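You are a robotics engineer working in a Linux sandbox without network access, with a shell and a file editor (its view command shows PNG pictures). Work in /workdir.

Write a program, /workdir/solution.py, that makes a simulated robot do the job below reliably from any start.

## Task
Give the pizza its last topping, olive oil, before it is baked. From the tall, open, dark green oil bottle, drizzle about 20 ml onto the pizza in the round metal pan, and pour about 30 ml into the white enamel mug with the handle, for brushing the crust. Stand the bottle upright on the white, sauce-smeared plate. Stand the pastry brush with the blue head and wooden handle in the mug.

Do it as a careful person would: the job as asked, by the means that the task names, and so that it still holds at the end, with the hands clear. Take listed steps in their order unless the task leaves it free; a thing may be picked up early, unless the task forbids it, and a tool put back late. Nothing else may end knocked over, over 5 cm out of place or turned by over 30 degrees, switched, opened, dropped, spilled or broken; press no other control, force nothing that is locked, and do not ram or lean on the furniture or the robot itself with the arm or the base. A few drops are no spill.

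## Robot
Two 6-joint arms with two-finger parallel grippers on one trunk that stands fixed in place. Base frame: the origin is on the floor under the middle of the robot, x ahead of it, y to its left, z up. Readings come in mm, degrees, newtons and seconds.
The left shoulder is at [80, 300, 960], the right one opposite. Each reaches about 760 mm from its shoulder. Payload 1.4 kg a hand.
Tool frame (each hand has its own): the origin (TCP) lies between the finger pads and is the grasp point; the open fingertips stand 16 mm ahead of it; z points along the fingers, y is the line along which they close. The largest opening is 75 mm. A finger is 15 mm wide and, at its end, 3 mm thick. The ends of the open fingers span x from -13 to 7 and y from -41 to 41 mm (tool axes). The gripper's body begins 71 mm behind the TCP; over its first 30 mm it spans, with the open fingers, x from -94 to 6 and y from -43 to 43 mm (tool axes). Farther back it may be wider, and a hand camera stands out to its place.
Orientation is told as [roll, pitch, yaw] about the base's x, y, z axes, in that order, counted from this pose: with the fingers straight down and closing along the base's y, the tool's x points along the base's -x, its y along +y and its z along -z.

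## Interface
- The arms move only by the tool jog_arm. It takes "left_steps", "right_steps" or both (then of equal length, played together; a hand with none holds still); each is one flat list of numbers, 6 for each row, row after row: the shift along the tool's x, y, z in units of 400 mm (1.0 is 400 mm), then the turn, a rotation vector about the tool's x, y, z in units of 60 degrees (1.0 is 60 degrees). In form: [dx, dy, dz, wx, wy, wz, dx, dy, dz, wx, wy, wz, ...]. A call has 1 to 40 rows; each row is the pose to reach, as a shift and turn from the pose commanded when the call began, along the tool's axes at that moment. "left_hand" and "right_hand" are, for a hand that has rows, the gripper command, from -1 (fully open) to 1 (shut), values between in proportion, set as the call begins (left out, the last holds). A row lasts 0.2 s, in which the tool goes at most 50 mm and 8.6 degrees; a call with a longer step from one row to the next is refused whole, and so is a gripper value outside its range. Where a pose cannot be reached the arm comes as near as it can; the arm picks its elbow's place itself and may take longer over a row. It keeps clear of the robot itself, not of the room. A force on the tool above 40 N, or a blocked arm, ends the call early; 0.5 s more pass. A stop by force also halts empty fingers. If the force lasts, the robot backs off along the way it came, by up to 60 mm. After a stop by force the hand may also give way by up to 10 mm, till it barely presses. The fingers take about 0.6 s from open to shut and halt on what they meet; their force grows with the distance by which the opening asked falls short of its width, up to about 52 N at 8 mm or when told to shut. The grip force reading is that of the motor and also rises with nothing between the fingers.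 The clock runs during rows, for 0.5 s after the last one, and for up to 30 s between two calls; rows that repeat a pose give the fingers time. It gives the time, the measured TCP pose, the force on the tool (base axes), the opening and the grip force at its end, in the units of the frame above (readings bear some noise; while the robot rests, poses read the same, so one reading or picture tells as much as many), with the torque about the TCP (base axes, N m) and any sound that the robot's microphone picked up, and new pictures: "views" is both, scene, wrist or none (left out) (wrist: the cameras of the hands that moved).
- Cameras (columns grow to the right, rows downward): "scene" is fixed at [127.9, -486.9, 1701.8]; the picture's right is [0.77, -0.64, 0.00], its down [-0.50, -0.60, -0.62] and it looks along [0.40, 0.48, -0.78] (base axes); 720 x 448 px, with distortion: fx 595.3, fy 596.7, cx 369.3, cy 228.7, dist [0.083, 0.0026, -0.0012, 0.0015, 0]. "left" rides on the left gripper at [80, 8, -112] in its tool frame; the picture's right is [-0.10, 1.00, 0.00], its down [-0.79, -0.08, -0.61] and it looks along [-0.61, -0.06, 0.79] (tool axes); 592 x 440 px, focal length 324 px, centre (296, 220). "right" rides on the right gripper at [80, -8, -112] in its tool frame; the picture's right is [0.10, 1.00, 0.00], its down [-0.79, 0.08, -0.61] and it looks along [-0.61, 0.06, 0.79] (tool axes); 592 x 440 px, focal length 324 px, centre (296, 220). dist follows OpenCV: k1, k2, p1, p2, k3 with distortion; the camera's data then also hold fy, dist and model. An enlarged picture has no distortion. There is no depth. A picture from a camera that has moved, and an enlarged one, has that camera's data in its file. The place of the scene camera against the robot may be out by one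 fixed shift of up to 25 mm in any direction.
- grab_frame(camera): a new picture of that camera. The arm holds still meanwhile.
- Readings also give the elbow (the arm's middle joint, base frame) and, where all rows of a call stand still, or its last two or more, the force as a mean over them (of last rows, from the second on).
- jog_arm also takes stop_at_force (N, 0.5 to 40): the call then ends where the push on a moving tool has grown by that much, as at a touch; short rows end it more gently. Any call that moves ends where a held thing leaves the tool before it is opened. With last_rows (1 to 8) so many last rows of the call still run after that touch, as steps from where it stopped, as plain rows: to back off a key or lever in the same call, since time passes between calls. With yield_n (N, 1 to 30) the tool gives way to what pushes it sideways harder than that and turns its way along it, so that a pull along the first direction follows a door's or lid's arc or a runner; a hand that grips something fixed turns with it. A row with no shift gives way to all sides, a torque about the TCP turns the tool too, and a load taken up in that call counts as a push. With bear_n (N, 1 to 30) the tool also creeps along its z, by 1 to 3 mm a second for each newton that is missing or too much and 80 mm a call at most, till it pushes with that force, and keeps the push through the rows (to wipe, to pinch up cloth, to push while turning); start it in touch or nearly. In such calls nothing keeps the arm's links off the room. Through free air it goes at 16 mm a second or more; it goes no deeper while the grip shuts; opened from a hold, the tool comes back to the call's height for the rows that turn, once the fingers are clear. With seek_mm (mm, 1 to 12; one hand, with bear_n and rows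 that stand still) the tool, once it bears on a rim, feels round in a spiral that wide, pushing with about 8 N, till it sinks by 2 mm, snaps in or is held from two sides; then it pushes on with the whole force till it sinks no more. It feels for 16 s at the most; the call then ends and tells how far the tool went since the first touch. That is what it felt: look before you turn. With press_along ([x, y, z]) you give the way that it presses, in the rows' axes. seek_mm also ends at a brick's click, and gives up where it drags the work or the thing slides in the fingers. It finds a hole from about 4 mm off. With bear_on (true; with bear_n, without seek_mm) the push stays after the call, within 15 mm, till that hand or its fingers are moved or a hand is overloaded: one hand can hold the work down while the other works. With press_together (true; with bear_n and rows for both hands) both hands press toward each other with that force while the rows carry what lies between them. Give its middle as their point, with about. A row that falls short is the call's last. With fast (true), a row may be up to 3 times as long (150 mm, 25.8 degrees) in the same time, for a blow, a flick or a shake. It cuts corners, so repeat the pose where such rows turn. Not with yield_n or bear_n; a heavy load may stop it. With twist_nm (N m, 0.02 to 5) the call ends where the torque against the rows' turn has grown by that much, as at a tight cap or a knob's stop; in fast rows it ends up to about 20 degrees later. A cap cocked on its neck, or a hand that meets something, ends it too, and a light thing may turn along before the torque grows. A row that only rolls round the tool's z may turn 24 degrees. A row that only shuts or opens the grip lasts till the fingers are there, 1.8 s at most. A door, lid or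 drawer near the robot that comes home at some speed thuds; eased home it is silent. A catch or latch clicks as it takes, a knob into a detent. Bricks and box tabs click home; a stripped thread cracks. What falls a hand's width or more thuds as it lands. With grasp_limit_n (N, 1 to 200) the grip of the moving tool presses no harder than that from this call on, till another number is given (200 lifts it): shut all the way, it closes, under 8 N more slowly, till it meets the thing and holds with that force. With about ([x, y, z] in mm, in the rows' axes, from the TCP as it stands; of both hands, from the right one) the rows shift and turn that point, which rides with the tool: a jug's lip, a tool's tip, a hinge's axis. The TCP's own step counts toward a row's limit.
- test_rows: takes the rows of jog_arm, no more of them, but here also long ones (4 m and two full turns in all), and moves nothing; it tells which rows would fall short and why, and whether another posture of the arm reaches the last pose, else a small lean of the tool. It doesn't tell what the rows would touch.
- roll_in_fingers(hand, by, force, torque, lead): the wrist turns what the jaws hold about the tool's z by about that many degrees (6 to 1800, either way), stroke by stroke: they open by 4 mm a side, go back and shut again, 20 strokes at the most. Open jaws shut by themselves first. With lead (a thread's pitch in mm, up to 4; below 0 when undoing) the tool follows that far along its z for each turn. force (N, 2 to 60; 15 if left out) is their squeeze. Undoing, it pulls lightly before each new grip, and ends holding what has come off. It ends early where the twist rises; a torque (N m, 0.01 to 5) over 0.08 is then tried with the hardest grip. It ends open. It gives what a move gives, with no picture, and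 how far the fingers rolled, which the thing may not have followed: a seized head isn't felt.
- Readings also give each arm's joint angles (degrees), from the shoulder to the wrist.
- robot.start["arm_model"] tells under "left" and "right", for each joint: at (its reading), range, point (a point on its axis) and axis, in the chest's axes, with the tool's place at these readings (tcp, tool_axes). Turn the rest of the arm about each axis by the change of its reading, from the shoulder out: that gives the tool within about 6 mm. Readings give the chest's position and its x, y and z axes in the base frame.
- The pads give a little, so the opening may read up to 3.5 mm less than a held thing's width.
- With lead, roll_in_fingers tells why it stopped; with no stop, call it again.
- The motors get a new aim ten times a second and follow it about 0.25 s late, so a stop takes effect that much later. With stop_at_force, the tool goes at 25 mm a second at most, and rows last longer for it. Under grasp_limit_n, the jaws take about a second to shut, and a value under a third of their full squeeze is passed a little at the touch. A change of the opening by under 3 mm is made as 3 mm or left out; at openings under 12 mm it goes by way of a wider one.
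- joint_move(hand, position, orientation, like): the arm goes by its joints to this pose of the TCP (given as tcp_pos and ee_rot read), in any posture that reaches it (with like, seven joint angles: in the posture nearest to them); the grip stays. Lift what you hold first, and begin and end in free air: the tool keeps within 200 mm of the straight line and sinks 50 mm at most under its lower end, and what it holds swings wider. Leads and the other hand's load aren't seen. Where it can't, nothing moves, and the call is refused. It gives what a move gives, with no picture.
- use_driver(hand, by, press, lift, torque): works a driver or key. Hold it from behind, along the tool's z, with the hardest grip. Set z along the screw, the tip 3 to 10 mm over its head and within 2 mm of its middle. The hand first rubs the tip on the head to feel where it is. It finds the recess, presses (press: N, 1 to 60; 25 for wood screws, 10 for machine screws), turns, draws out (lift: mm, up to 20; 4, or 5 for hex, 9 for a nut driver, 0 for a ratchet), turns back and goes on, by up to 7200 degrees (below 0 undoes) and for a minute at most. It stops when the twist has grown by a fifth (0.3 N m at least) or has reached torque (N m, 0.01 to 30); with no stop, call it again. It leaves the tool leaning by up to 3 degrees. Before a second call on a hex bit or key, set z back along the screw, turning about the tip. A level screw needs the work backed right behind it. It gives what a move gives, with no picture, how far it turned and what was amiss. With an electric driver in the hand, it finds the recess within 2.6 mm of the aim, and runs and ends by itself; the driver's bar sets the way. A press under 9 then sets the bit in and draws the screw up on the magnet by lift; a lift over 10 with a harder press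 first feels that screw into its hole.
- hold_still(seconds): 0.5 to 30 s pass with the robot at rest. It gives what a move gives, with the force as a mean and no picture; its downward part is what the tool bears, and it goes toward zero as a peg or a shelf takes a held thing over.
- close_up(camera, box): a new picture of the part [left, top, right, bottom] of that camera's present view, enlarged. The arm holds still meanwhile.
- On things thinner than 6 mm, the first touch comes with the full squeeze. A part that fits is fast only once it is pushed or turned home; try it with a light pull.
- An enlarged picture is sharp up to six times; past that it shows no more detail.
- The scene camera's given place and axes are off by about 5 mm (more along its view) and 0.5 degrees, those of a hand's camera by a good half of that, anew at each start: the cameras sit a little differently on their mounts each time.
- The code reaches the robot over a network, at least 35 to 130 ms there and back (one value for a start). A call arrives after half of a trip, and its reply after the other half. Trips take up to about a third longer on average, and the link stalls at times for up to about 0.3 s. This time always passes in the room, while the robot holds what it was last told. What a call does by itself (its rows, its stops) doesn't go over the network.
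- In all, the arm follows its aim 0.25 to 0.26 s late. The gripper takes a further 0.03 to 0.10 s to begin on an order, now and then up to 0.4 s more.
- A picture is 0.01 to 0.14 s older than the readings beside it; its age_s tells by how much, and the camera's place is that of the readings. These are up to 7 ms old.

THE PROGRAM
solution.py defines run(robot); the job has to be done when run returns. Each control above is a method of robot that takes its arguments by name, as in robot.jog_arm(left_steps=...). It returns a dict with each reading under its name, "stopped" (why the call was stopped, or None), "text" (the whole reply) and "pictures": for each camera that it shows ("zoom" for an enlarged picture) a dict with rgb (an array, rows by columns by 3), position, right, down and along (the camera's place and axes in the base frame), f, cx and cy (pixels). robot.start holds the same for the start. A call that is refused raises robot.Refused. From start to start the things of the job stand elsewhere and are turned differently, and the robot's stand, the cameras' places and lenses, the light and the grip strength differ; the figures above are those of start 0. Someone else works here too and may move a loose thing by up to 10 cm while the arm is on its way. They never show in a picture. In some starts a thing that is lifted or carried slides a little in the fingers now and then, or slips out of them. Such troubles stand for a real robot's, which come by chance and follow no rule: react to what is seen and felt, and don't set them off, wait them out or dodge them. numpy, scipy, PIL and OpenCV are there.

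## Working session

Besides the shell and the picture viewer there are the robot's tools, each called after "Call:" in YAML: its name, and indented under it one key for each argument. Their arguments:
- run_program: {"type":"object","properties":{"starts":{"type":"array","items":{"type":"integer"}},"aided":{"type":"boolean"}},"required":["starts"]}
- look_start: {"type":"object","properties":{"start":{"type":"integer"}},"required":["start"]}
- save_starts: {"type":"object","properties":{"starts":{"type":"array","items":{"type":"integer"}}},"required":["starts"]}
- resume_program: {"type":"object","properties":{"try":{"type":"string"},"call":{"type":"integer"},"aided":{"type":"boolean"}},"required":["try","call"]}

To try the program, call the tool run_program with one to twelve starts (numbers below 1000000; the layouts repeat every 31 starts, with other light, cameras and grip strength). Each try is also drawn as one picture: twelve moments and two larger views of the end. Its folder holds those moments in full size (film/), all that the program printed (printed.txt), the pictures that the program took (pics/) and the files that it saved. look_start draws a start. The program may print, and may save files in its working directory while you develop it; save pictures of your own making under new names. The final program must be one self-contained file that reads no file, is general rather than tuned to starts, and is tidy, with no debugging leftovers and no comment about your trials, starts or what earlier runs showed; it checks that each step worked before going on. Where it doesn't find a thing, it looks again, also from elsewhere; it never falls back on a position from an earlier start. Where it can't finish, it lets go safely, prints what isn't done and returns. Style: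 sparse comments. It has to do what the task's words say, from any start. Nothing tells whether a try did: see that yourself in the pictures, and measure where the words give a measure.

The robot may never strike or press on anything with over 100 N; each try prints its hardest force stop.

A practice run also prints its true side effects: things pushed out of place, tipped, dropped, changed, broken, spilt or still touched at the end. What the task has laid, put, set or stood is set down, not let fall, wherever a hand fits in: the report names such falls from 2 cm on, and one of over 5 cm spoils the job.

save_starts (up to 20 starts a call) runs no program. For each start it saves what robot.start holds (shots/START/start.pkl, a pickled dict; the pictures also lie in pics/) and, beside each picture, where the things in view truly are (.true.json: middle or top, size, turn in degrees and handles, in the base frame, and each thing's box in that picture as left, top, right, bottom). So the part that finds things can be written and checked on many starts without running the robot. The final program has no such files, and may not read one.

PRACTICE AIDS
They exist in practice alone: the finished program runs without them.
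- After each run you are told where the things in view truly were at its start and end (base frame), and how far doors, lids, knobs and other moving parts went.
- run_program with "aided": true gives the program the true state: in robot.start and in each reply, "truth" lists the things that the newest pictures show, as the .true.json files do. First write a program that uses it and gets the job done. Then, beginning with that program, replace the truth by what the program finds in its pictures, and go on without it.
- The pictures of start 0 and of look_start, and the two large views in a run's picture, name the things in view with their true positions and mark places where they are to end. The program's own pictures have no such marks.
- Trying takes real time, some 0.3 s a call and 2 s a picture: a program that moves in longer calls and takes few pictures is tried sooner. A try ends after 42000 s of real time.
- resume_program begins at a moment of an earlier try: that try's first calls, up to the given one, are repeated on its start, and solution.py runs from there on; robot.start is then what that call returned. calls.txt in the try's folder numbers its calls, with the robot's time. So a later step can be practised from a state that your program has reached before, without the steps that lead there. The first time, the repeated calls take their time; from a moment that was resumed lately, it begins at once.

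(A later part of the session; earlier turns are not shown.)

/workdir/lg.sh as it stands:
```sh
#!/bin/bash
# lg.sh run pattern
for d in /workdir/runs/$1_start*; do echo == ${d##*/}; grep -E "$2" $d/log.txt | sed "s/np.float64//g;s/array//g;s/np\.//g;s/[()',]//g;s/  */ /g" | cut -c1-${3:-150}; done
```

Call:
run_program:
  starts: [61,63,66,68,70,72]
  aided: true

```text
start 61: the program ran to its end; ended at 650 s after 235 calls; force stops 0; side effects: none; picture: runs/022_start61/film.png
truly, at the start (base frame, mm): olive oil bottle middle [479.0, -221.0, 884.0], turned -8.0 degrees; pizza pan middle [741.0, 57.0, 763.0], turned 90.0 degrees; enamel mug middle [448.0, 41.0, 780.0], turned -162.0 degrees; side plate middle [776.0, -297.0, 750.0], turned -76.0 degrees; pastry brush middle [566.0, 359.0, 746.0], turned -40.0 degrees; red pepper strip middle [607.0, 93.0, 756.0], turned 90.0 degrees; green pepper strip middle [603.0, 46.0, 757.0], turned 90.0 degrees; green pepper strip middle [630.0, 86.0, 759.0], turned 90.0 degrees; red pepper strip middle [637.0, 140.0, 756.0], turned 90.0 degrees; green pepper strip middle [646.0, 165.0, 761.0], turned 90.0 degrees
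truly, at the end (base frame, mm): olive oil bottle middle [780.0, -295.0, 890.0], turned 2.0 degrees; pizza pan middle [741.0, 57.0, 763.0], turned 90.0 degrees; enamel mug middle [448.0, 40.0, 780.0], turned -162.0 degrees; side plate middle [776.0, -297.0, 750.0], turned -76.0 degrees; pastry brush middle [491.0, 70.0, 826.0], turned -139.0 degrees; mug top [462.0, 45.0, 744.0], turned -162.0 degrees; large glass bowl middle [490.0, 580.0, 779.0], turned 90.0 degrees
pan: 20.5 ml of oil
mug: 27.3 ml of oil
Done.

start 63: the program ran to its end; ended at 1055 s after 446 calls; force stops 0; side effects: none; picture: runs/022_start63/film.png
truly, at the start (base frame, mm): olive oil bottle middle [457.0, -52.0, 884.0], turned 106.0 degrees; pizza pan middle [741.0, 107.0, 763.0], turned 90.0 degrees; enamel mug middle [470.0, 81.0, 780.0], turned -162.0 degrees; side plate middle [710.0, -215.0, 750.0], turned 98.0 degrees; pastry brush middle [607.0, 471.0, 746.0], turned 161.0 degrees; onion sliver middle [617.0, 1.0, 767.0], turned 90.0 degrees; green pepper strip middle [603.0, 96.0, 757.0], turned 90.0 degrees; red pepper strip middle [683.0, -20.0, 756.0], turned 90.0 degrees; red pepper strip middle [607.0, 142.0, 756.0], turned 90.0 degrees; red pepper strip middle [654.0, 14.0, 756.0], turned 90.0 degrees; rolling pin middle [800.0, -410.0, 761.0], turned 180.0 degrees; green pepper strip middle [616.0, 52.0, 757.0], turned 90.0 degrees; green pepper strip middle [630.0, 136.0, 759.0], turned 90.0 degrees; onion sliver middle [683.0, 14.0, 758.0], turned 89.0 degrees; red pepper strip middle [715.0, -14.0, 756.0], turned 90.0 degrees; red pepper strip middle [637.0, 189.0, 756.0], turned 90.0 degrees
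truly, at the end (base frame, mm): olive oil bottle middle [716.0, -216.0, 890.0], turned 99.0 degrees; pizza pan middle [741.0, 107.0, 763.0], turned 90.0 degrees; enamel mug middle [469.0, 81.0, 780.0], turned -163.0 degrees; side plate middle [710.0, -215.0, 750.0], turned 98.0 degrees; pastry brush middle [466.0, 51.0, 826.0], turned 64.0 degrees; large glass bowl middle [490.0, 630.0, 779.0], turned 90.0 degrees
pan: 20.4 ml of oil
mug: 28.6 ml of oil
Trouble: the left arm was halted: stopped in row 5 (left hand): the held thing left the tool; the commanded pose is now the measured one
Trouble: the left arm was halted: stopped in row 8 (left hand): the held thing left the tool; the commanded pose is now the measured one
Trouble: the left arm was halted: stopped in row 9 (left hand): the held thing left the tool; the commanded pose is now the measured one
Done.

start 66: the program ran to its end; ended at 724 s after 266 calls; force stops 0; side effects: none; picture: runs/022_start66/film.png
truly, at the start (base frame, mm): olive oil bottle middle [435.0, -247.0, 884.0], turned -53.0 degrees; pizza pan middle [691.0, 57.0, 763.0], turned 90.0 degrees; enamel mug middle [387.0, -24.0, 780.0], turned 146.0 degrees; side plate middle [654.0, -317.0, 750.0], turned -4.0 degrees; pastry brush middle [566.0, 395.0, 746.0], turned 150.0 degrees; mug top [399.0, -32.0, 744.0], turned 146.0 degrees; garlic slice middle [546.0, 111.0, 755.0], turned 90.0 degrees; green pepper strip middle [553.0, 46.0, 757.0], turned 90.0 degrees; red pepper strip middle [557.0, 92.0, 756.0], turned 90.0 degrees; green pepper strip middle [580.0, 86.0, 759.0], turned 90.0 degrees; green pepper strip middle [566.0, 2.0, 757.0], turned 90.0 degrees; onion sliver middle [576.0, 18.0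, 755.0], turned 90.0 degrees; red pepper strip middle [587.0, 139.0, 756.0], turned 90.0 degrees; red pepper strip middle [589.0, 43.0, 757.0], turned 90.0 degrees; green pepper strip middle [596.0, 92.0, 756.0], turned 90.0 degrees; green pepper strip middle [596.0, 165.0, 761.0], turned 90.0 degrees
truly, at the end (base frame, mm): olive oil bottle middle [655.0, -323.0, 890.0], turned -91.0 degrees; pizza pan middle [691.0, 57.0, 763.0], turned 90.0 degrees; enamel mug middle [387.0, -23.0, 780.0], turned 146.0 degrees; side plate middle [654.0, -317.0, 750.0], turned -4.0 degrees; pastry brush middle [430.0, -9.0, 826.0], turned -146.0 degrees; mug top [399.0, -32.0, 744.0], turned 146.0 degrees; large glass bowl middle [440.0, 580.0, 779.0], turned 90.0 degrees; green pepper strip middle [405.0, 772.0, 776.0], turned 91.0 degrees; green pepper strip middle [436.0, 784.0, 784.0], turned 90.0 degrees; green pepper strip middle [414.0, 784.0, 778.0], turned 90.0 degrees; red pepper strip middle [428.0, 796.0, 787.0], turned 89.0 degrees
pan: 18.8 ml of oil
mug: 27.4 ml of oil
Done.

start 68: the program ran to its end; ended at 730 s after 281 calls; force stops 0; side effects: none; picture: runs/022_start68/film.png
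truly, at the start (base frame, mm): olive oil bottle middle [521.0, -189.0, 884.0], turned -41.0 degrees; pizza pan middle [691.0, 57.0, 763.0], turned 90.0 degrees; enamel mug middle [383.0, -51.0, 780.0], turned 178.0 degrees; side plate middle [683.0, -321.0, 750.0], turned 0.0 degrees; pastry brush middle [612.0, 368.0, 746.0], turned 179.0 degrees; mug top [398.0, -51.0, 744.0], turned 178.0 degrees; green pepper strip middle [553.0, 46.0, 757.0], turned 90.0 degrees; red pepper strip middle [557.0, 92.0, 756.0], turned 90.0 degrees; green pepper strip middle [566.0, 2.0, 757.0], turned 90.0 degrees; green pepper strip middle [580.0, 86.0, 759.0], turned 90.0 degrees; onion sliver middle [576.0, 18.0, 755.0], turned 90.0 degrees; red pepper strip middle [587.0, 139.0, 756.0], turned 90.0 degrees; red pepper strip middle [592.0, 113.0, 756.0], turned 90.0 degrees; red pepper strip middle [589.0, 43.0, 757.0], turned 90.0 degrees; green pepper strip middle [596.0, 92.0, 756.0], turned 90.0 degrees; green pepper strip middle [596.0, 165.0, 761.0], turned 90.0 degrees
truly, at the end (base frame, mm): olive oil bottle middle [690.0, -321.0, 890.0], turned -91.0 degrees; pizza pan middle [691.0, 57.0, 763.0], turned 90.0 degrees; enamel mug middle [383.0, -50.0, 780.0], turned 178.0 degrees; side plate middle [683.0, -321.0, 750.0], turned 0.0 degrees; pastry brush middle [388.0, -88.0, 826.0], turned 75.0 degrees; large glass bowl middle [440.0, 580.0, 779.0], turned 90.0 degrees; green pepper strip middle [436.0, 784.0, 784.0], turned 90.0 degrees; red pepper strip middle [428.0, 796.0, 787.0], turned 89.0 degrees
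pan: 18.6 ml of oil
mug: 27.8 ml of oil
Done.

start 70: the program ran to its end; ended at 571 s after 215 calls; force stops 0; side effects: none; picture: runs/022_start70/film.png
truly, at the start (base frame, mm): olive oil bottle middle [476.0, -310.0, 884.0], turned -122.0 degrees; pizza pan middle [741.0, 57.0, 763.0], turned 90.0 degrees; enamel mug middle [424.0, 147.0, 780.0], turned -176.0 degrees; side plate middle [835.0, -283.0, 750.0], turned 59.0 degrees; pastry brush middle [527.0, 341.0, 746.0], turned -154.0 degrees; mug top [439.0, 148.0, 744.0], turned -176.0 degrees; green pepper strip middle [603.0, 46.0, 757.0], turned 90.0 degrees; red pepper strip middle [607.0, 93.0, 756.0], turned 90.0 degrees
truly, at the end (base frame, mm): olive oil bottle middle [809.0, -283.0, 890.0], turned -90.0 degrees; pizza pan middle [741.0, 57.0, 763.0], turned 90.0 degrees; enamel mug middle [424.0, 147.0, 780.0], turned -176.0 degrees; side plate middle [835.0, -283.0, 750.0], turned 59.0 degrees; pastry brush middle [433.0, 108.0, 829.0], turned 88.0 degrees; mug top [439.0, 148.0, 744.0], turned -176.0 degrees; large glass bowl middle [490.0, 580.0, 779.0], turned 90.0 degrees
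pan: 19.5 ml of oil
mug: 27.6 ml of oil
Done.

start 72: the program ran to its end; ended at 830 s after 329 calls; force stops 0; side effects: none; picture: runs/022_start72/film.png
truly, at the start (base frame, mm): olive oil bottle middle [435.0, -207.0, 884.0], turned -127.0 degrees; pizza pan middle [641.0, 107.0, 763.0], turned 90.0 degrees; enamel mug middle [377.0, 12.0, 780.0], turned 170.0 degrees; side plate middle [638.0, -228.0, 750.0], turned -147.0 degrees; pastry brush middle [558.0, 400.0, 746.0], turned 119.0 degrees; green pepper strip middle [503.0, 96.0, 757.0], turned 90.0 degrees; red pepper strip middle [507.0, 142.0, 756.0], turned 90.0 degrees; onion sliver middle [517.0, 1.0, 767.0], turned 90.0 degrees; green pepper strip middle [516.0, 52.0, 757.0], turned 90.0 degrees; green pepper strip middle [530.0, 136.0, 759.0], turned 90.0 degrees; onion sliver middle [526.0, 68.0, 755.0], turned 90.0 degrees; red pepper strip middle [539.0, 93.0, 757.0], turned 90.0 degrees; red pepper strip middle [542.0, 163.0, 756.0], turned 90.0 degrees; red pepper strip middle [537.0, 189.0, 756.0], turned 90.0 degrees; green pepper strip middle [546.0, 142.0, 756.0], turned 90.0 degrees; green pepper strip middle [551.0, 66.0, 757.0], turned 90.0 degrees
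truly, at the end (base frame, mm): olive oil bottle middle [644.0, -227.0, 890.0], turned -171.0 degrees; pizza pan middle [641.0, 107.0, 763.0], turned 90.0 degrees; enamel mug middle [375.0, 10.0, 780.0], turned 168.0 degrees; side plate middle [638.0, -228.0, 750.0], turned -147.0 degrees; pastry brush middle [368.0, -25.0, 826.0], turned 54.0 degrees; large glass bowl middle [390.0, 630.0, 779.0], turned 90.0 degrees
pan: 19.9 ml of oil
mug: 27.9 ml of oil
Done.
```

```bash
cd /workdir; ./lg.sh 022 "STROKE|^measure" 140; grep -vE "^(glide|settle|watch|open)" runs/022_start63/log.txt | sed "s/np.float64//g;s/array//g;s/np\.//g;s/[()',]//g;s/  */ /g" | cut -c1-170 | tail -75
```

```text
== 022_start61
measure V 488.0 {pan: [] dtype=float64 mug: [] dtype=float64} bias 0.00 [ 5.8 0. 140.7] 146.6 n30 c65 cpu4.8
STROKE pan extra 2.99 late 0.88 after 1.05 skew 0 [-46.6 -25.4 159.5] [ -1.4 1.3 -12.7] 171.3
measure V 480.4 {pan: [7.6] mug: [] dtype=float64} bias -0.12 [ 5.8 0. 140.7] 188.0 n33 c76 cpu0.5
STROKE pan extra 2.77 late 0.80 after 1.02 skew 0 [-45.5 -23.1 159.8] [ -1.4 0.9 -13.5] 210.8
measure V 477.3 {pan: [7.6 3.1] mug: [] dtype=float64} bias -0.04 [ 5.8 0. 140.7] 227.9 n36 c87 cpu0.4
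STROKE pan extra 2.70 late 1.23 after 0.99 skew 0 [-43.5 -23.1 159.9] [ -1.8 0.5 -14.9] 250.3
measure V 467.5 {pan: [7.6 3.1 9.8] mug: [] dtype=float64} bias -0.50 [ 5.8 0. 140.7] 266.7 n39 c98 cpu0.5
STROKE mug extra 2.76 late 0.73 after 0.39 skew 15 [ -0.2 2. 160.5] [-0.2 -0.4 -4.7] 286.7
measure V 462.2 {pan: [7.6 3.1 9.8] mug: [5.3]} bias -0.37 [ 2.3 0. 141.2] 301.3 n42 c109 cpu0.5
STROKE mug extra 2.97 late 0.62 after 0.27 skew 15 [ -0.3 0.1 160. ] [-1. -0.2 -5.8] 321.2
measure V 456.9 {pan: [7.6 3.1 9.8] mug: [5.3 5.4]} bias -0.21 [ 2.3 0. 141.2] 335.8 n45 c120 cpu0.5
STROKE mug extra 2.96 late 0.80 after 0.13 skew 15 [ 0.1 -0.4 159.9] [-0.5 -0.5 -5.4] 355.6
measure V 450.2 {pan: [7.6 3.1 9.8] mug: [5.3 5.4 6.6]} bias -0.18 [ 2.3 0. 141.2] 370.1 n48 c131 cpu0.5
STROKE mug extra 2.73 late 0.48 after 0.32 skew 15 [ -0.2 0. 160. ] [-0.7 -0.1 -5.9] 390.0
measure V 447.8 {pan: [7.6 3.1 9.8] mug: [5.3 5.4 6.6 2.4]} bias -0.04 [ 2.3 0. 141.2] 404.4 n51 c142 cpu0.5
STROKE mug extra 2.75 late 0.86 after -0.00 skew 15 [ 0. 0.4 160. ] [-0.8 -0.8 -6.2] 424.3
measure V 443.5 {pan: [7.6 3.1 9.8] mug: [5.3 5.4 6.6 2.4 4.3]} bias -0.08 [ 2.3 0. 141.2] 438.7 n54 c153 cpu0.4
STROKE mug extra 2.46 late 0.63 after 0.15 skew 15 [ 0.2 -0.2 160.1] [-0.8 -0.8 -5.6] 458.8
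measure V 442.3 {pan: [7.6 3.1 9.8] mug: [5.3 5.4 6.6 2.4 4.3 1.2]} bias -0.01 [ 2.3 0. 141.2] 473.2 n57 c164 cpu0.5
STROKE mug extra 2.44 late 0.75 after 0.39 skew 15 [ 0.2 0.2 160. ] [-0.9 0.3 -5.9] 493.3
measure V 440.2 {pan: [7.6 3.1 9.8] mug: [5.3 5.4 6.6 2.4 4.3 1.2 2.1]} bias -0.05 [ 2.3 0. 141.2] 507.8 n60 c175 cpu0.6
== 022_start63
measure V 433.0 {pan: [] dtype=float64 mug: [] dtype=float64} bias 0.00 [ 4.7 0. 139.2] 153.2 n30 c71 cpu4.7
STROKE pan extra 2.99 late 0.82 after 0.73 skew 0 [-47.6 -27.9 159. ] [ -1.5 -0.4 -13.3] 177.6
measure V 428.2 {pan: [4.8] mug: [] dtype=float64} bias 0.03 [ 4.7 0. 139.2] 194.1 n33 c82 cpu0.5
STROKE pan extra 3.04 late 1.49 after 1.22 skew 0 [-42.9 -25.7 159.9] [ -2.4 0.3 -16.2] 216.9
measure V 419.1 {pan: [4.8 9.2] mug: [] dtype=float64} bias -0.17 [ 4.7 0. 150.1] 233.7 n36 c93 cpu0.5
STROKE pan extra 2.37 late 0.89 after 0.94 skew 0 [-60.3 -35.2 160. ] [ -2.2 -1.5 -12.5] 256.1
measure V 415.5 {pan: [4.8 9.2 3.5] mug: [] dtype=float64} bias -0.31 [ 4.7 0. 150.1] 272.3 n39 c104 cpu0.6
STROKE pan extra 2.11 late 1.14 after 0.86 skew 0 [-60.7 -35.4 160.2] [ -1.8 -0.5 -13.5] 294.9
measure V 412.6 {pan: [4.8 9.2 3.5 2.9] mug: [] dtype=float64} bias -0.48 [ 5.1 0. 152.5] 311.4 n42 c115 cpu0.6
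STROKE mug extra 2.78 late 0.85 after 0.38 skew 15 [ -1.5 -0.9 159.9] [-0.1 -1.4 -5.9] 331.7
measure V 407.9 {pan: [4.8 9.2 3.5 2.9] mug: [4.7]} bias -0.32 [ 4.9 0. 155.8] 346.4 n45 c126 cpu0.5
STROKE mug extra 3.04 late 0.42 after 0.28 skew 15 [ 0.3 0.1 160.1] [-0.7 -1.8 -6.4] 366.5
measure V 404.9 {pan: [4.8 9.2 3.5 2.9] mug: [4.7 3. ]} bias -0.02 [ 4.9 0. 155.8] 381.1 n48 c137 cpu0.7
STROKE mug extra 3.24 late 0.53 after 0.37 skew 15 [ -0.1 -0.2 159.9] [-0.5 -1.5 -7. ] 401.4
measure V 400.0 {pan: [4.8 9.2 3.5 2.9] mug: [4.7 3. 5. ]} bias 0.12 [ 5.1 0. 156.8] 416.0 n51 c148 cpu0.6
STROKE mug extra 3.22 late 0.67 after 0.09 skew 15 [ -0. 0.2 160.1] [-0.9 -1.9 -6.2] 436.5
measure V 399.5 {pan: [4.8 9.2 3.5 2.9] mug: [4.7 3. 5. 0.5]} bias 0.50 [ 4.6 0. 158.5] 451.3 n54 c159 cpu0.7
STROKE mug extra 3.57 late 0.53 after 0.34 skew 15 [ -0.1 -0.1 159.9] [-1.1 -0.6 -7.4] 471.8
measure V 392.8 {pan: [4.8 9.2 3.5 2.9] mug: [4.7 3. 5. 0.5 6.7]} bias 0.48 [ 5. 0. 163.3] 486.7 n57 c170 cpu0.6
measure V 393.9 {pan: [4.8 9.2 3.5 2.9] mug: [4.7 3. 5. 0.5 6.7]} bias 0.23 [ 4. 0. 147.2] 576.1 n69 c215 cpu3.0
STROKE mug extra 3.02 late 0.58 after 0.20 skew 15 [ -0.4 -0.1 160.2] [-0.9 -0.7 -7.4] 597.8
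measure V 386.6 {pan: [4.8 9.2 3.5 2.9] mug: [4.7 3. 5. 0.5 6.7 7.4]} bias -0.03 [ 1.3 0. 148.1] 611.4 n72 c226 cpu0.6
STROKE mug extra 2.39 late 0.44 after 0.29 skew 15 [ -0.7 -1.6 160. ] [-0.8 -1.7 -8.6] 631.5
measure V 385.1 {pan: [4.8 9.2 3.5 2.9] mug: [4.7 3. 5. 0.5 6.7 7.4 1.4]} bias -0.04 [ 3.9 0. 147.9] 645.9 n75 c237 cpu0.7
== 022_start66
measure V 405.5 {pan: [] dtype=float64 mug: [] dtype=float64} bias 0.00 [ 2.1 -0. 138. ] 146.6 n30 c69 cpu4.3
STROKE pan extra 2.99 late 0.80 after 1.10 skew 0 [ 17.9 9.8 158.9] [ -1.7 0.2 -13.8] 171.1
measure V 400.6 {pan: [4.8] mug: [] dtype=float64} bias 0.03 [ 2.1 -0. 138. ] 188.0 n33 c80 cpu0.5
STROKE pan extra 3.04 late 0.80 after 1.06 skew 0 [-22. -12.5 160.5] [ -1.7 1.2 -12.1] 211.0
measure V 393.2 {pan: [4.8 7.4] mug: [] dtype=float64} bias -0.06 [ 2.1 -0. 138. ] 228.2 n36 c91 cpu0.5
STROKE pan extra 2.59 late 0.94 after 0.83 skew 0 [-20.6 -11.7 159.5] [ -1.7 -0.1 -14. ] 250.7
measure V 386.6 {pan: [4.8 7.4 6.6] mug: [] dtype=float64} bias -0.38 [ 2.1 -0. 138. ] 267.3 n39 c102 cpu0.5
STROKE mug extra 2.88 late 0.39 after 0.20 skew 15 [ -0.5 4.7 159.4] [ 0.3 -0.2 -0. ] 290.3
measure V 380.8 {pan: [4.8 7.4 6.6] mug: [5.8]} bias -0.27 [ -0.3 -0. 137.4] 304.9 n42 c113 cpu0.5
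STROKE mug extra 3.05 late 0.69 after 0.36 skew 15 [ 0.9 0.4 160.1] [ 0.4 -0.1 -0.5] 326.7
measure V 372.5 {pan: [4.8 7.4 6.6] mug: [5.8 8.3]} bias -0.24 [ -0.3 -0. 137.4] 342.3 n45 c124 cpu0.5
STROKE mug extra 2.80 late 0.48 after 0.25 skew 15 [ -0.2 0.5 160. ] [-1. -0.6 -1.2] 364.5
measure V 368.4 {pan: [4.8 7.4 6.6] mug: [5.8 8.3 4.1]} bias -0.15 [ -0.3 -0. 137.4] 380.2 n48 c135 cpu0.6
STROKE mug extra 2.72 late 0.69 after 0.43 skew 15 [ 0.2 -0.4 159.9] [-0.6 -1. -0.3] 402.5
measure V 361.1 {pan: [4.8 7.4 6.6] mug: [5.8 8.3 4.1 7.3]} bias -0.35 [ -0.3 -0. 137.4] 418.2 n51 c146 cpu0.6
STROKE mug extra 2.08 late 0.47 after 0.40 skew 15 [ -0.2 0. 160.1] [-0.5 -0.8 -0.1] 440.6
measure V 359.8 {pan: [4.8 7.4 6.6] mug: [5.8 8.3 4.1 7.3 1.3]} bias -0.34 [ -0.3 -0. 137.4] 456.3 n54 c157 cpu0.4
STROKE mug extra 2.09 late 0.48 after 0.25 skew 15 [ -0.1 0.1 160. ] [-0.3 -0.3 0.1] 478.4
measure V 359.2 {pan: [4.8 7.4 6.6] mug: [5.8 8.3 4.1 7.3 1.3 0.6]} bias -0.26 [ -0.3 -0. 137.4] 494.0 n57 c168 cpu0.4
== 022_start68
measure V 510.3 {pan: [] dtype=float64 mug: [] dtype=float64} bias 0.00 [ 2.5 -0. 138.4] 139.5 n30 c66 cpu5.3
STROKE pan extra 2.99 late 0.83 after 1.05 skew 0 [ -1.8 -1.7 159.4] [ -2.7 0.8 -19. ] 163.9
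measure V 507.4 {pan: [2.8] mug: [] dtype=float64} bias 0.14 [ 2.5 -0. 138.4] 180.4 n33 c77 cpu0.5
STROKE pan extra 3.23 late 0.95 after 1.24 skew 0 [-22.7 -12.5 160.3] [ -2.1 -0.1 -17.6] 203.0
measure V 499.9 {pan: [2.8 7.6] mug: [] dtype=float64} bias 0.10 [ 2.5 -0. 138.4] 219.8 n36 c88 cpu0.5
STROKE pan extra 2.85 late 0.69 after 1.13 skew 0 [-21.1 -12. 159.4] [ -1.9 0.5 -15. ] 241.8
measure V 495.9 {pan: [2.8 7.6 4. ] mug: [] dtype=float64} bias 0.07 [ 2.5 -0. 138.4] 258.1 n39 c99 cpu0.5
STROKE pan extra 2.58 late 0.82 after 1.11 skew 0 [-43.7 -24.8 160.4] [ -1.9 -0.3 -14.7] 280.3
measure V 493.4 {pan: [2.8 7.6 4. 2.5] mug: [] dtype=float64} bias 0.02 [ 2.5 -0. 138.4] 296.8 n42 c110 cpu0.6
STROKE pan extra 2.45 late 0.84 after 1.35 skew 0 [ -0.5 -0.1 160.1] [ -2.3 0.3 -19.6] 319.6
measure V 491.7 {pan: [2.8 7.6 4. 2.5 1.7] mug: [] dtype=float64} bias -0.01 [ 2.5 -0. 138.4] 336.4 n45 c121 cpu0.5
STROKE mug extra 3.25 late 0.44 after 0.20 skew 15 [ -0.5 0.9 159.8] [-1.1 -0.3 -1.8] 358.1
measure V 485.6 {pan: [2.8 7.6 4. 2.5 1.7] mug: [6.1]} bias 0.09 [ -0.2 -0. 138.4] 373.3 n48 c132 cpu0.5
STROKE mug extra 3.40 late 0.69 after 0.41 skew 15 [ 0.3 0.4 160.1] [-1. -1. -3.] 394.6
measure V 476.9 {pan: [2.8 7.6 4. 2.5 1.7] mug: [6.1 8.7]} bias 0.10 [ -0.2 -0. 138.4] 409.8 n51 c143 cpu0.5
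STROKE mug extra 3.12 late 0.60 after 0.23 skew 15 [ -0.1 -0.5 160.1] [-1.3 -0.7 -2.7] 431.5
measure V 468.6 {pan: [2.8 7.6 4. 2.5 1.7] mug: [6.1 8.7 8.2]} bias -0.04 [ -0.2 -0. 138.4] 446.8 n54 c154 cpu0.4
STROKE mug extra 2.56 late 0.76 after 0.33 skew 15 [ 0.2 -0.1 160. ] [-1. -0.9 -1.7] 468.4
measure V 465.3 {pan: [2.8 7.6 4. 2.5 1.7] mug: [6.1 8.7 8.2 3.4]} bias -0.12 [ -0.2 -0. 138.4] 483.8 n57 c165 cpu0.5
STROKE mug extra 2.31 late 0.70 after 0.55 skew 15 [ -0.6 0.5 159.9] [-1.5 -1.9 -2.2] 505.5
measure V 463.9 {pan: [2.8 7.6 4. 2.5 1.7] mug: [6.1 8.7 8.2 3.4 1.4]} bias -0.11 [ -0.2 -0. 138.4] 520.8 n60 c176 cpu0.5
== 022_start70
measure V 393.7 {pan: [] dtype=float64 mug: [] dtype=float64} bias 0.00 [ 5.7 -0. 138.7] 155.0 n30 c67 cpu4.4
STROKE pan extra 2.99 late 0.65 after 0.83 skew 0 [-25. -14. 159.7] [ -1.6 0.8 -15.1] 179.8
measure V 384.0 {pan: [9.6] mug: [] dtype=float64} bias -0.25 [ 5.7 -0. 138.7] 196.9 n33 c78 cpu0.4
STROKE pan extra 2.54 late 0.63 after 0.93 skew 0 [-45.1 -23.3 160.1] [ -0.8 1. -12.6] 220.3
measure V 378.1 {pan: [9.6 5.9] mug: [] dtype=float64} bias -0.40 [ 5.7 -0. 138.7] 237.6 n36 c89 cpu0.5
STROKE pan extra 2.02 late 0.96 after 0.96 skew 0 [-21.2 -11.3 160. ] [ -1.6 0.9 -15.1] 260.4
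measure V 374.2 {pan: [9.6 5.9 3.9] mug: [] dtype=float64} bias -0.68 [ 5.7 -0. 138.7] 277.1 n39 c100 cpu0.5
STROKE mug extra 2.58 late 0.43 after 0.11 skew 8 [ 0.3 1.2 160.7] [-1.2 -0.2 -7.6] 296.4
measure V 367.8 {pan: [9.6 5.9 3.9] mug: [6.4]} bias -0.60 [ 3. 0. 140.5] 309.9 n42 c111 cpu0.6
STROKE mug extra 2.71 late 0.18 after 0.02 skew 8 [ -0.2 -0.1 159.9] [-1.9 -0.2 -8.4] 329.0
measure V 359.6 {pan: [9.6 5.9 3.9] mug: [6.4 8.2]} bias -0.57 [ 3. 0. 140.5] 342.5 n45 c122 cpu0.5
STROKE mug extra 2.45 late 0.45 after -0.01 skew 8 [ 0. 0.1 160.1] [-1.2 -0.2 -7.2] 361.8
measure V 350.7 {pan: [9.6 5.9 3.9] mug: [6.4 8.2 8.9]} bias -0.75 [ 3. 0. 140.5] 375.3 n48 c133 cpu0.6
STROKE mug extra 1.83 late 0.07 after 0.14 skew 8 [ 0.1 -0.1 159.9] [-1.7 0.4 -7.6] 394.5
measure V 349.1 {pan: [9.6 5.9 3.9] mug: [6.4 8.2 8.9 1.6]} bias -0.70 [ 3. 0. 140.5] 408.0 n51 c144 cpu0.4
STROKE mug extra 1.77 late 0.27 after -0.01 skew 8 [ 0. 0.1 160.1] [-1.5 -0.2 -9. ] 426.9
measure V 346.6 {pan: [9.6 5.9 3.9] mug: [6.4 8.2 8.9 1.6 2.5]} bias -0.79 [ 1.9 0. 138.4] 440.4 n54 c155 cpu0.5
== 022_start72
measure V 463.8 {pan: [] dtype=float64 mug: [] dtype=float64} bias 0.00 [ -2.1 0. 134.5] 151.4 n30 c73 cpu4.4
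STROKE pan extra 2.99 late 0.60 after 0.73 skew 0 [ 14.4 9.6 159.4] [ -2.4 -0.5 -14.9] 173.7
measure V 461.9 {pan: [1.9] mug: [] dtype=float64} bias 0.21 [ -2.9 0. 134.9] 188.6 n33 c84 cpu0.5
STROKE pan extra 3.34 late 0.73 after 0.71 skew 0 [-20.8 -14.6 159.9] [ -2.4 -0.2 -13.8] 209.1
measure V 450.4 {pan: [ 1.9 11.5] mug: [] dtype=float64} bias -0.03 [ -2.7 0. 137.3] 223.6 n36 c95 cpu0.4
STROKE pan extra 2.55 late 0.66 after 0.83 skew 0 [-19.1 -14.4 159.8] [ -2.7 -0.7 -12.5] 243.3
measure V 449.1 {pan: [ 1.9 11.5 1.3] mug: [] dtype=float64} bias 0.05 [ -2. 0. 143.1] 257.2 n39 c106 cpu0.5
STROKE pan extra 2.54 late 0.36 after 0.46 skew 0 [-42.2 -28.7 160.6] [-2.2 0.4 -9.8] 277.5
measure V 446.6 {pan: [ 1.9 11.5 1.3 2.5] mug: [] dtype=float64} bias -0.02 [ -2.7 0. 140.9] 291.8 n42 c117 cpu0.5
STROKE pan extra 2.41 late 0.66 after 0.53 skew 0 [ 16.7 12. 159.5] [ -2.7 -0.3 -14.2] 312.5
measure V 443.9 {pan: [ 1.9 11.5 1.3 2.5 2.7] mug: [] dtype=float64} bias -0.16 [ -2.7 0. 140.9] 327.2 n45 c128 cpu0.5
STROKE mug extra 3.10 late 0.54 after 0.36 skew 15 [ 1.2 0.2 159.8] [-0.7 -1.1 -0.3] 346.2
measure V 440.9 {pan: [ 1.9 11.5 1.3 2.5 2.7] mug: [3.1]} bias 0.09 [ -5.9 0. 140.1] 359.9 n48 c139 cpu0.5
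STROKE mug extra 3.50 late 0.68 after 0.50 skew 15 [ -0.4 -0. 159.9] [-0.7 -0.7 -0.5] 378.9
measure V 434.5 {pan: [ 1.9 11.5 1.3 2.5 2.7] mug: [3.1 6.4]} bias 0.24 [ -5.9 0. 140.1] 392.7 n51 c150 cpu0.5
STROKE mug extra 3.45 late 0.86 after 0.63 skew 15 [ 0.4 -0.1 160. ] [-0.6 -1. -0.7] 411.7
measure V 426.0 {pan: [ 1.9 11.5 1.3 2.5 2.7] mug: [3.1 6.4 8.5]} bias 0.22 [ -5.9 0. 147.1] 425.4 n54 c161 cpu0.4
STROKE mug extra 3.09 late 0.53 after 0.47 skew 15 [ -0.2 -0.1 160.1] [-0. -0.2 -0.2] 444.4
measure V 423.8 {pan: [ 1.9 11.5 1.3 2.5 2.7] mug: [3.1 6.4 8.5 2.2]} bias 0.36 [ -5.9 0. 147.1] 458.1 n57 c172 cpu0.5
STROKE mug extra 3.13 late 0.59 after 0.21 skew 15 [ -0.1 0.2 159.9] [-0.6 -0. 0.5] 477.2
measure V 419.4 {pan: [ 1.9 11.5 1.3 2.5 2.7] mug: [3.1 6.4 8.5 2.2 4.4]} bias 0.31 [ -5.6 0. 151.8] 490.9 n60 c183 cpu0.5
STROKE mug extra 2.81 late 0.97 after 0.85 skew 15 [ 0.2 -0.2 160. ] [-0.6 -0.7 0.5] 510.1
measure V 419.0 {pan: [ 1.9 11.5 1.3 2.5 2.7] mug: [3.1 6.4 8.5 2.2 4.4 0.4]} bias 0.42 [ -5.8 0. 160.6] 523.9 n63 c194 cpu0.5
measure V 421.8 {pan: [ 1.9 11.5 1.3 2.5 2.7] mug: [3.1 6.4 8.5 2.2 4.4 0.4]} bias 0.17 [ -1.6 0. 136.9] 650.2 n75 c245 cpu3.0
STROKE mug extra 2.65 late 0.74 after 0.11 skew 15 [ 1.5 1.3 159.9] [-0.5 -0.9 -2.8] 672.0
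measure V 418.7 {pan: [ 1.9 11.5 1.3 2.5 2.7] mug: [3.1 6.4 8.5 2.2 4.4 0.4 3. ]} bias 0.03 [ -1.4 0. 143.4] 685.7 n78 c256 cpu0.5
fit_bottle [ 892. -348.4 746.6 -141.5] 0.17 n79 c264 cpu1.3
recognise bottle [ 705.8 -223.7 750.9 99. ] n79 c264 cpu5.3
find_brush [609.7 461.4 752.6 160.8] 0.9 n80 c267 cpu0.1
recognise brush [609.7 461.4 752.6 160.8] n80 c267 cpu0.1
find_brush [611.7 459.4 752.6 160.5] 0.87 n81 c269 cpu0.1
recognise brush [611.7 459.4 752.6 160.5] n81 c269 cpu0.1
sink True 740.1 [600. 462.9 759.4] [ -0.6 0.2 -10.5] n81 c273 cpu0.0
sink True 742.9 [599.6 461.3 758.8] [ -0.2 1.8 -15.9] n81 c275 cpu0.0
pick left brush True 20.2 n81 c276 cpu0.3
sink True 763.8 [544.3 411.8 760.8] [-3.7 -0.5 -9.9] n81 c285 cpu0.0
set_down brush [546.8 399.2 752.6 100.9] [[542.0 412.0 746.0] 111.0 0] n81 c290 cpu0.1
find_brush [542.1 402.2 752.6 110.5] 0.88 n82 c292 cpu0.3
recognise brush [542.1 402.2 752.6 110.5] n82 c292 cpu0.3
shift brush True n82 c292 cpu17.9
find_brush [546.1 401.5 752.6 110. ] 0.94 n83 c294 cpu0.1
recognise brush [546.1 401.5 752.6 110. ] n83 c294 cpu0.1
find_brush [416.2 280.1 752.6 95.7] 0.07 n84 c299 cpu0.1
recognise brush None n84 c299 cpu0.1
find_brush [613.5 425.1 752.6 116.7] 0.74 n85 c302 cpu0.3
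recognise brush [613.5 425.1 752.6 116.7] n85 c302 cpu0.3
pick left brush False 75.0 n85 c302 cpu0.6
find_brush [615.6 426.7 752.6 115.7] 0.91 n86 c304 cpu0.1
recognise brush [615.6 426.7 752.6 115.7] n86 c304 cpu0.1
find_brush [616.9 423.4 752.6 115.2] 0.87 n87 c307 cpu0.1
recognise brush [616.9 423.4 752.6 115.2] n87 c307 cpu0.1
sink True 821.8 [611.3 431.6 763.1] [ -2.3 1. -13.3] n87 c311 cpu0.0
sink True 824.6 [608.5 429.2 761.1] [ 0.5 3.4 -17.3] n87 c313 cpu0.0
pick left brush True 19.8 n87 c314 cpu0.4
sink True 842.3 [584.7 407.1 761.1] [-3.8 -0.1 -9.3] n87 c324 cpu0.0
set_down brush [587.3 394.4 752.6 86.6] [[584.0 410.0 746.0] 110.0 0] n87 c329 cpu0.1
find_brush [584.9 398.5 752.6 110. ] 0.86 n88 c331 cpu0.3
recognise brush [584.9 398.5 752.6 110. ] n88 c331 cpu0.3
shift brush True n88 c331 cpu11.7
find_brush [587.7 399.6 752.6 110.2] 0.81 n89 c333 cpu0.1
recognise brush [587.7 399.6 752.6 110.2] n89 c333 cpu0.1
find_brush [586.6 404. 752.6 110.2] 0.83 n90 c338 cpu0.1
recognise brush [586.6 404. 752.6 110.2] n90 c338 cpu0.1
sink True 874.0 [608.1 339.4 762.1] [ -0.9 0.8 -12.3] n90 c342 cpu0.0
sink True 876.7 [604.6 338.3 760.2] [ 2.6 1.9 -16.4] n90 c344 cpu0.0
pick left brush True 16.9 n90 c345 cpu0.3
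find_brush [598.6 339.6 752.6 91.2] 0.74 n91 c359 cpu0.3
recognise brush [598.6 339.6 752.6 91.2] n91 c359 cpu0.3
recover None n91 c359 cpu0.4
find_brush [602.1 339.6 752.6 91. ] 0.7 n92 c361 cpu0.1
recognise brush [602.1 339.6 752.6 91. ] n92 c361 cpu0.1
find_brush [602.9 342.1 752.6 90.8] 0.66 n93 c367 cpu0.1
recognise brush [602.9 342.1 752.6 90.8] n93 c367 cpu0.1
sink True 928.8 [606.7 315.6 763.8] [ -6.4 1.2 -19.6] n93 c372 cpu0.0
sink True 931.6 [607.3 315.7 762.4] [ -7. 1.1 -24.1] n93 c374 cpu0.0
pick left brush True 16.0 n93 c375 cpu0.3
find_brush [597.2 328.4 752.6 81. ] 0.65 n94 c386 cpu0.3
recognise brush [597.2 328.4 752.6 81. ] n94 c386 cpu0.3
recover None n94 c386 cpu0.4
find_brush [598. 329. 752.6 81.2] 0.61 n95 c388 cpu0.1
recognise brush [598. 329. 752.6 81.2] n95 c388 cpu0.1
find_brush [598.8 326.8 752.6 81.2] 0.55 n96 c394 cpu0.1
recognise brush [598.8 326.8 752.6 81.2] n96 c394 cpu0.1
sink True 970.7 [594. 301.6 763.5] [ -1.9 0.6 -13.2] n96 c398 cpu0.0
sink True 973.5 [592.1 301.5 761.7] [ -0. 0.7 -17.4] n96 c400 cpu0.0
pick left brush True 16.0 n96 c401 cpu0.4
find_brush [581.6 303.3 752.6 79. ] 0.74 n97 c412 cpu0.3
recognise brush [581.6 303.3 752.6 79. ] n97 c412 cpu0.3
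recover None n97 c412 cpu0.4
find_brush [584.9 305.2 752.6 78.5] 0.57 n98 c414 cpu0.1
recognise brush [584.9 305.2 752.6 78.5] n98 c414 cpu0.1
find_brush [584.4 305.3 752.6 78.7] 0.5 n99 c416 cpu0.1
recognise brush [584.4 305.3 752.6 78.7] n99 c416 cpu0.1
sink True 1007.6 [576.3 280. 763.3] [ 0.4 1.1 -13. ] n99 c420 cpu0.0
sink True 1010.2 [574.4 280.7 761.4] [ 2.3 0.4 -17.1] n99 c422 cpu0.0
pick left brush True 16.2 n99 c423 cpu0.3
recognise mug [477.3 79.1 746.5 0. ] n100 c427 cpu0.1
fit_held_brush [ 1.7 3.2 -13.5] [-0. 1. -0.2] 0.26 0.41 [467.2 40.5 974.5 69.5] [[468.0 51.0 968.0] 69.0 65] n101 c428 cpu0.3
recognise mug [479.7 77.7 746.6 0. ] n102 c431 cpu0.1
fit_held_brush [0. 0. 0.] [ 0. -0. -0.] 0.21 0.21 [462.6 40.5 974.9 71. ] [[461.0 45.0 981.0] 71.0 65] n103 c433 cpu0.3
brush_in_mug True_ 0.58 n104 c445 cpu0.2
```

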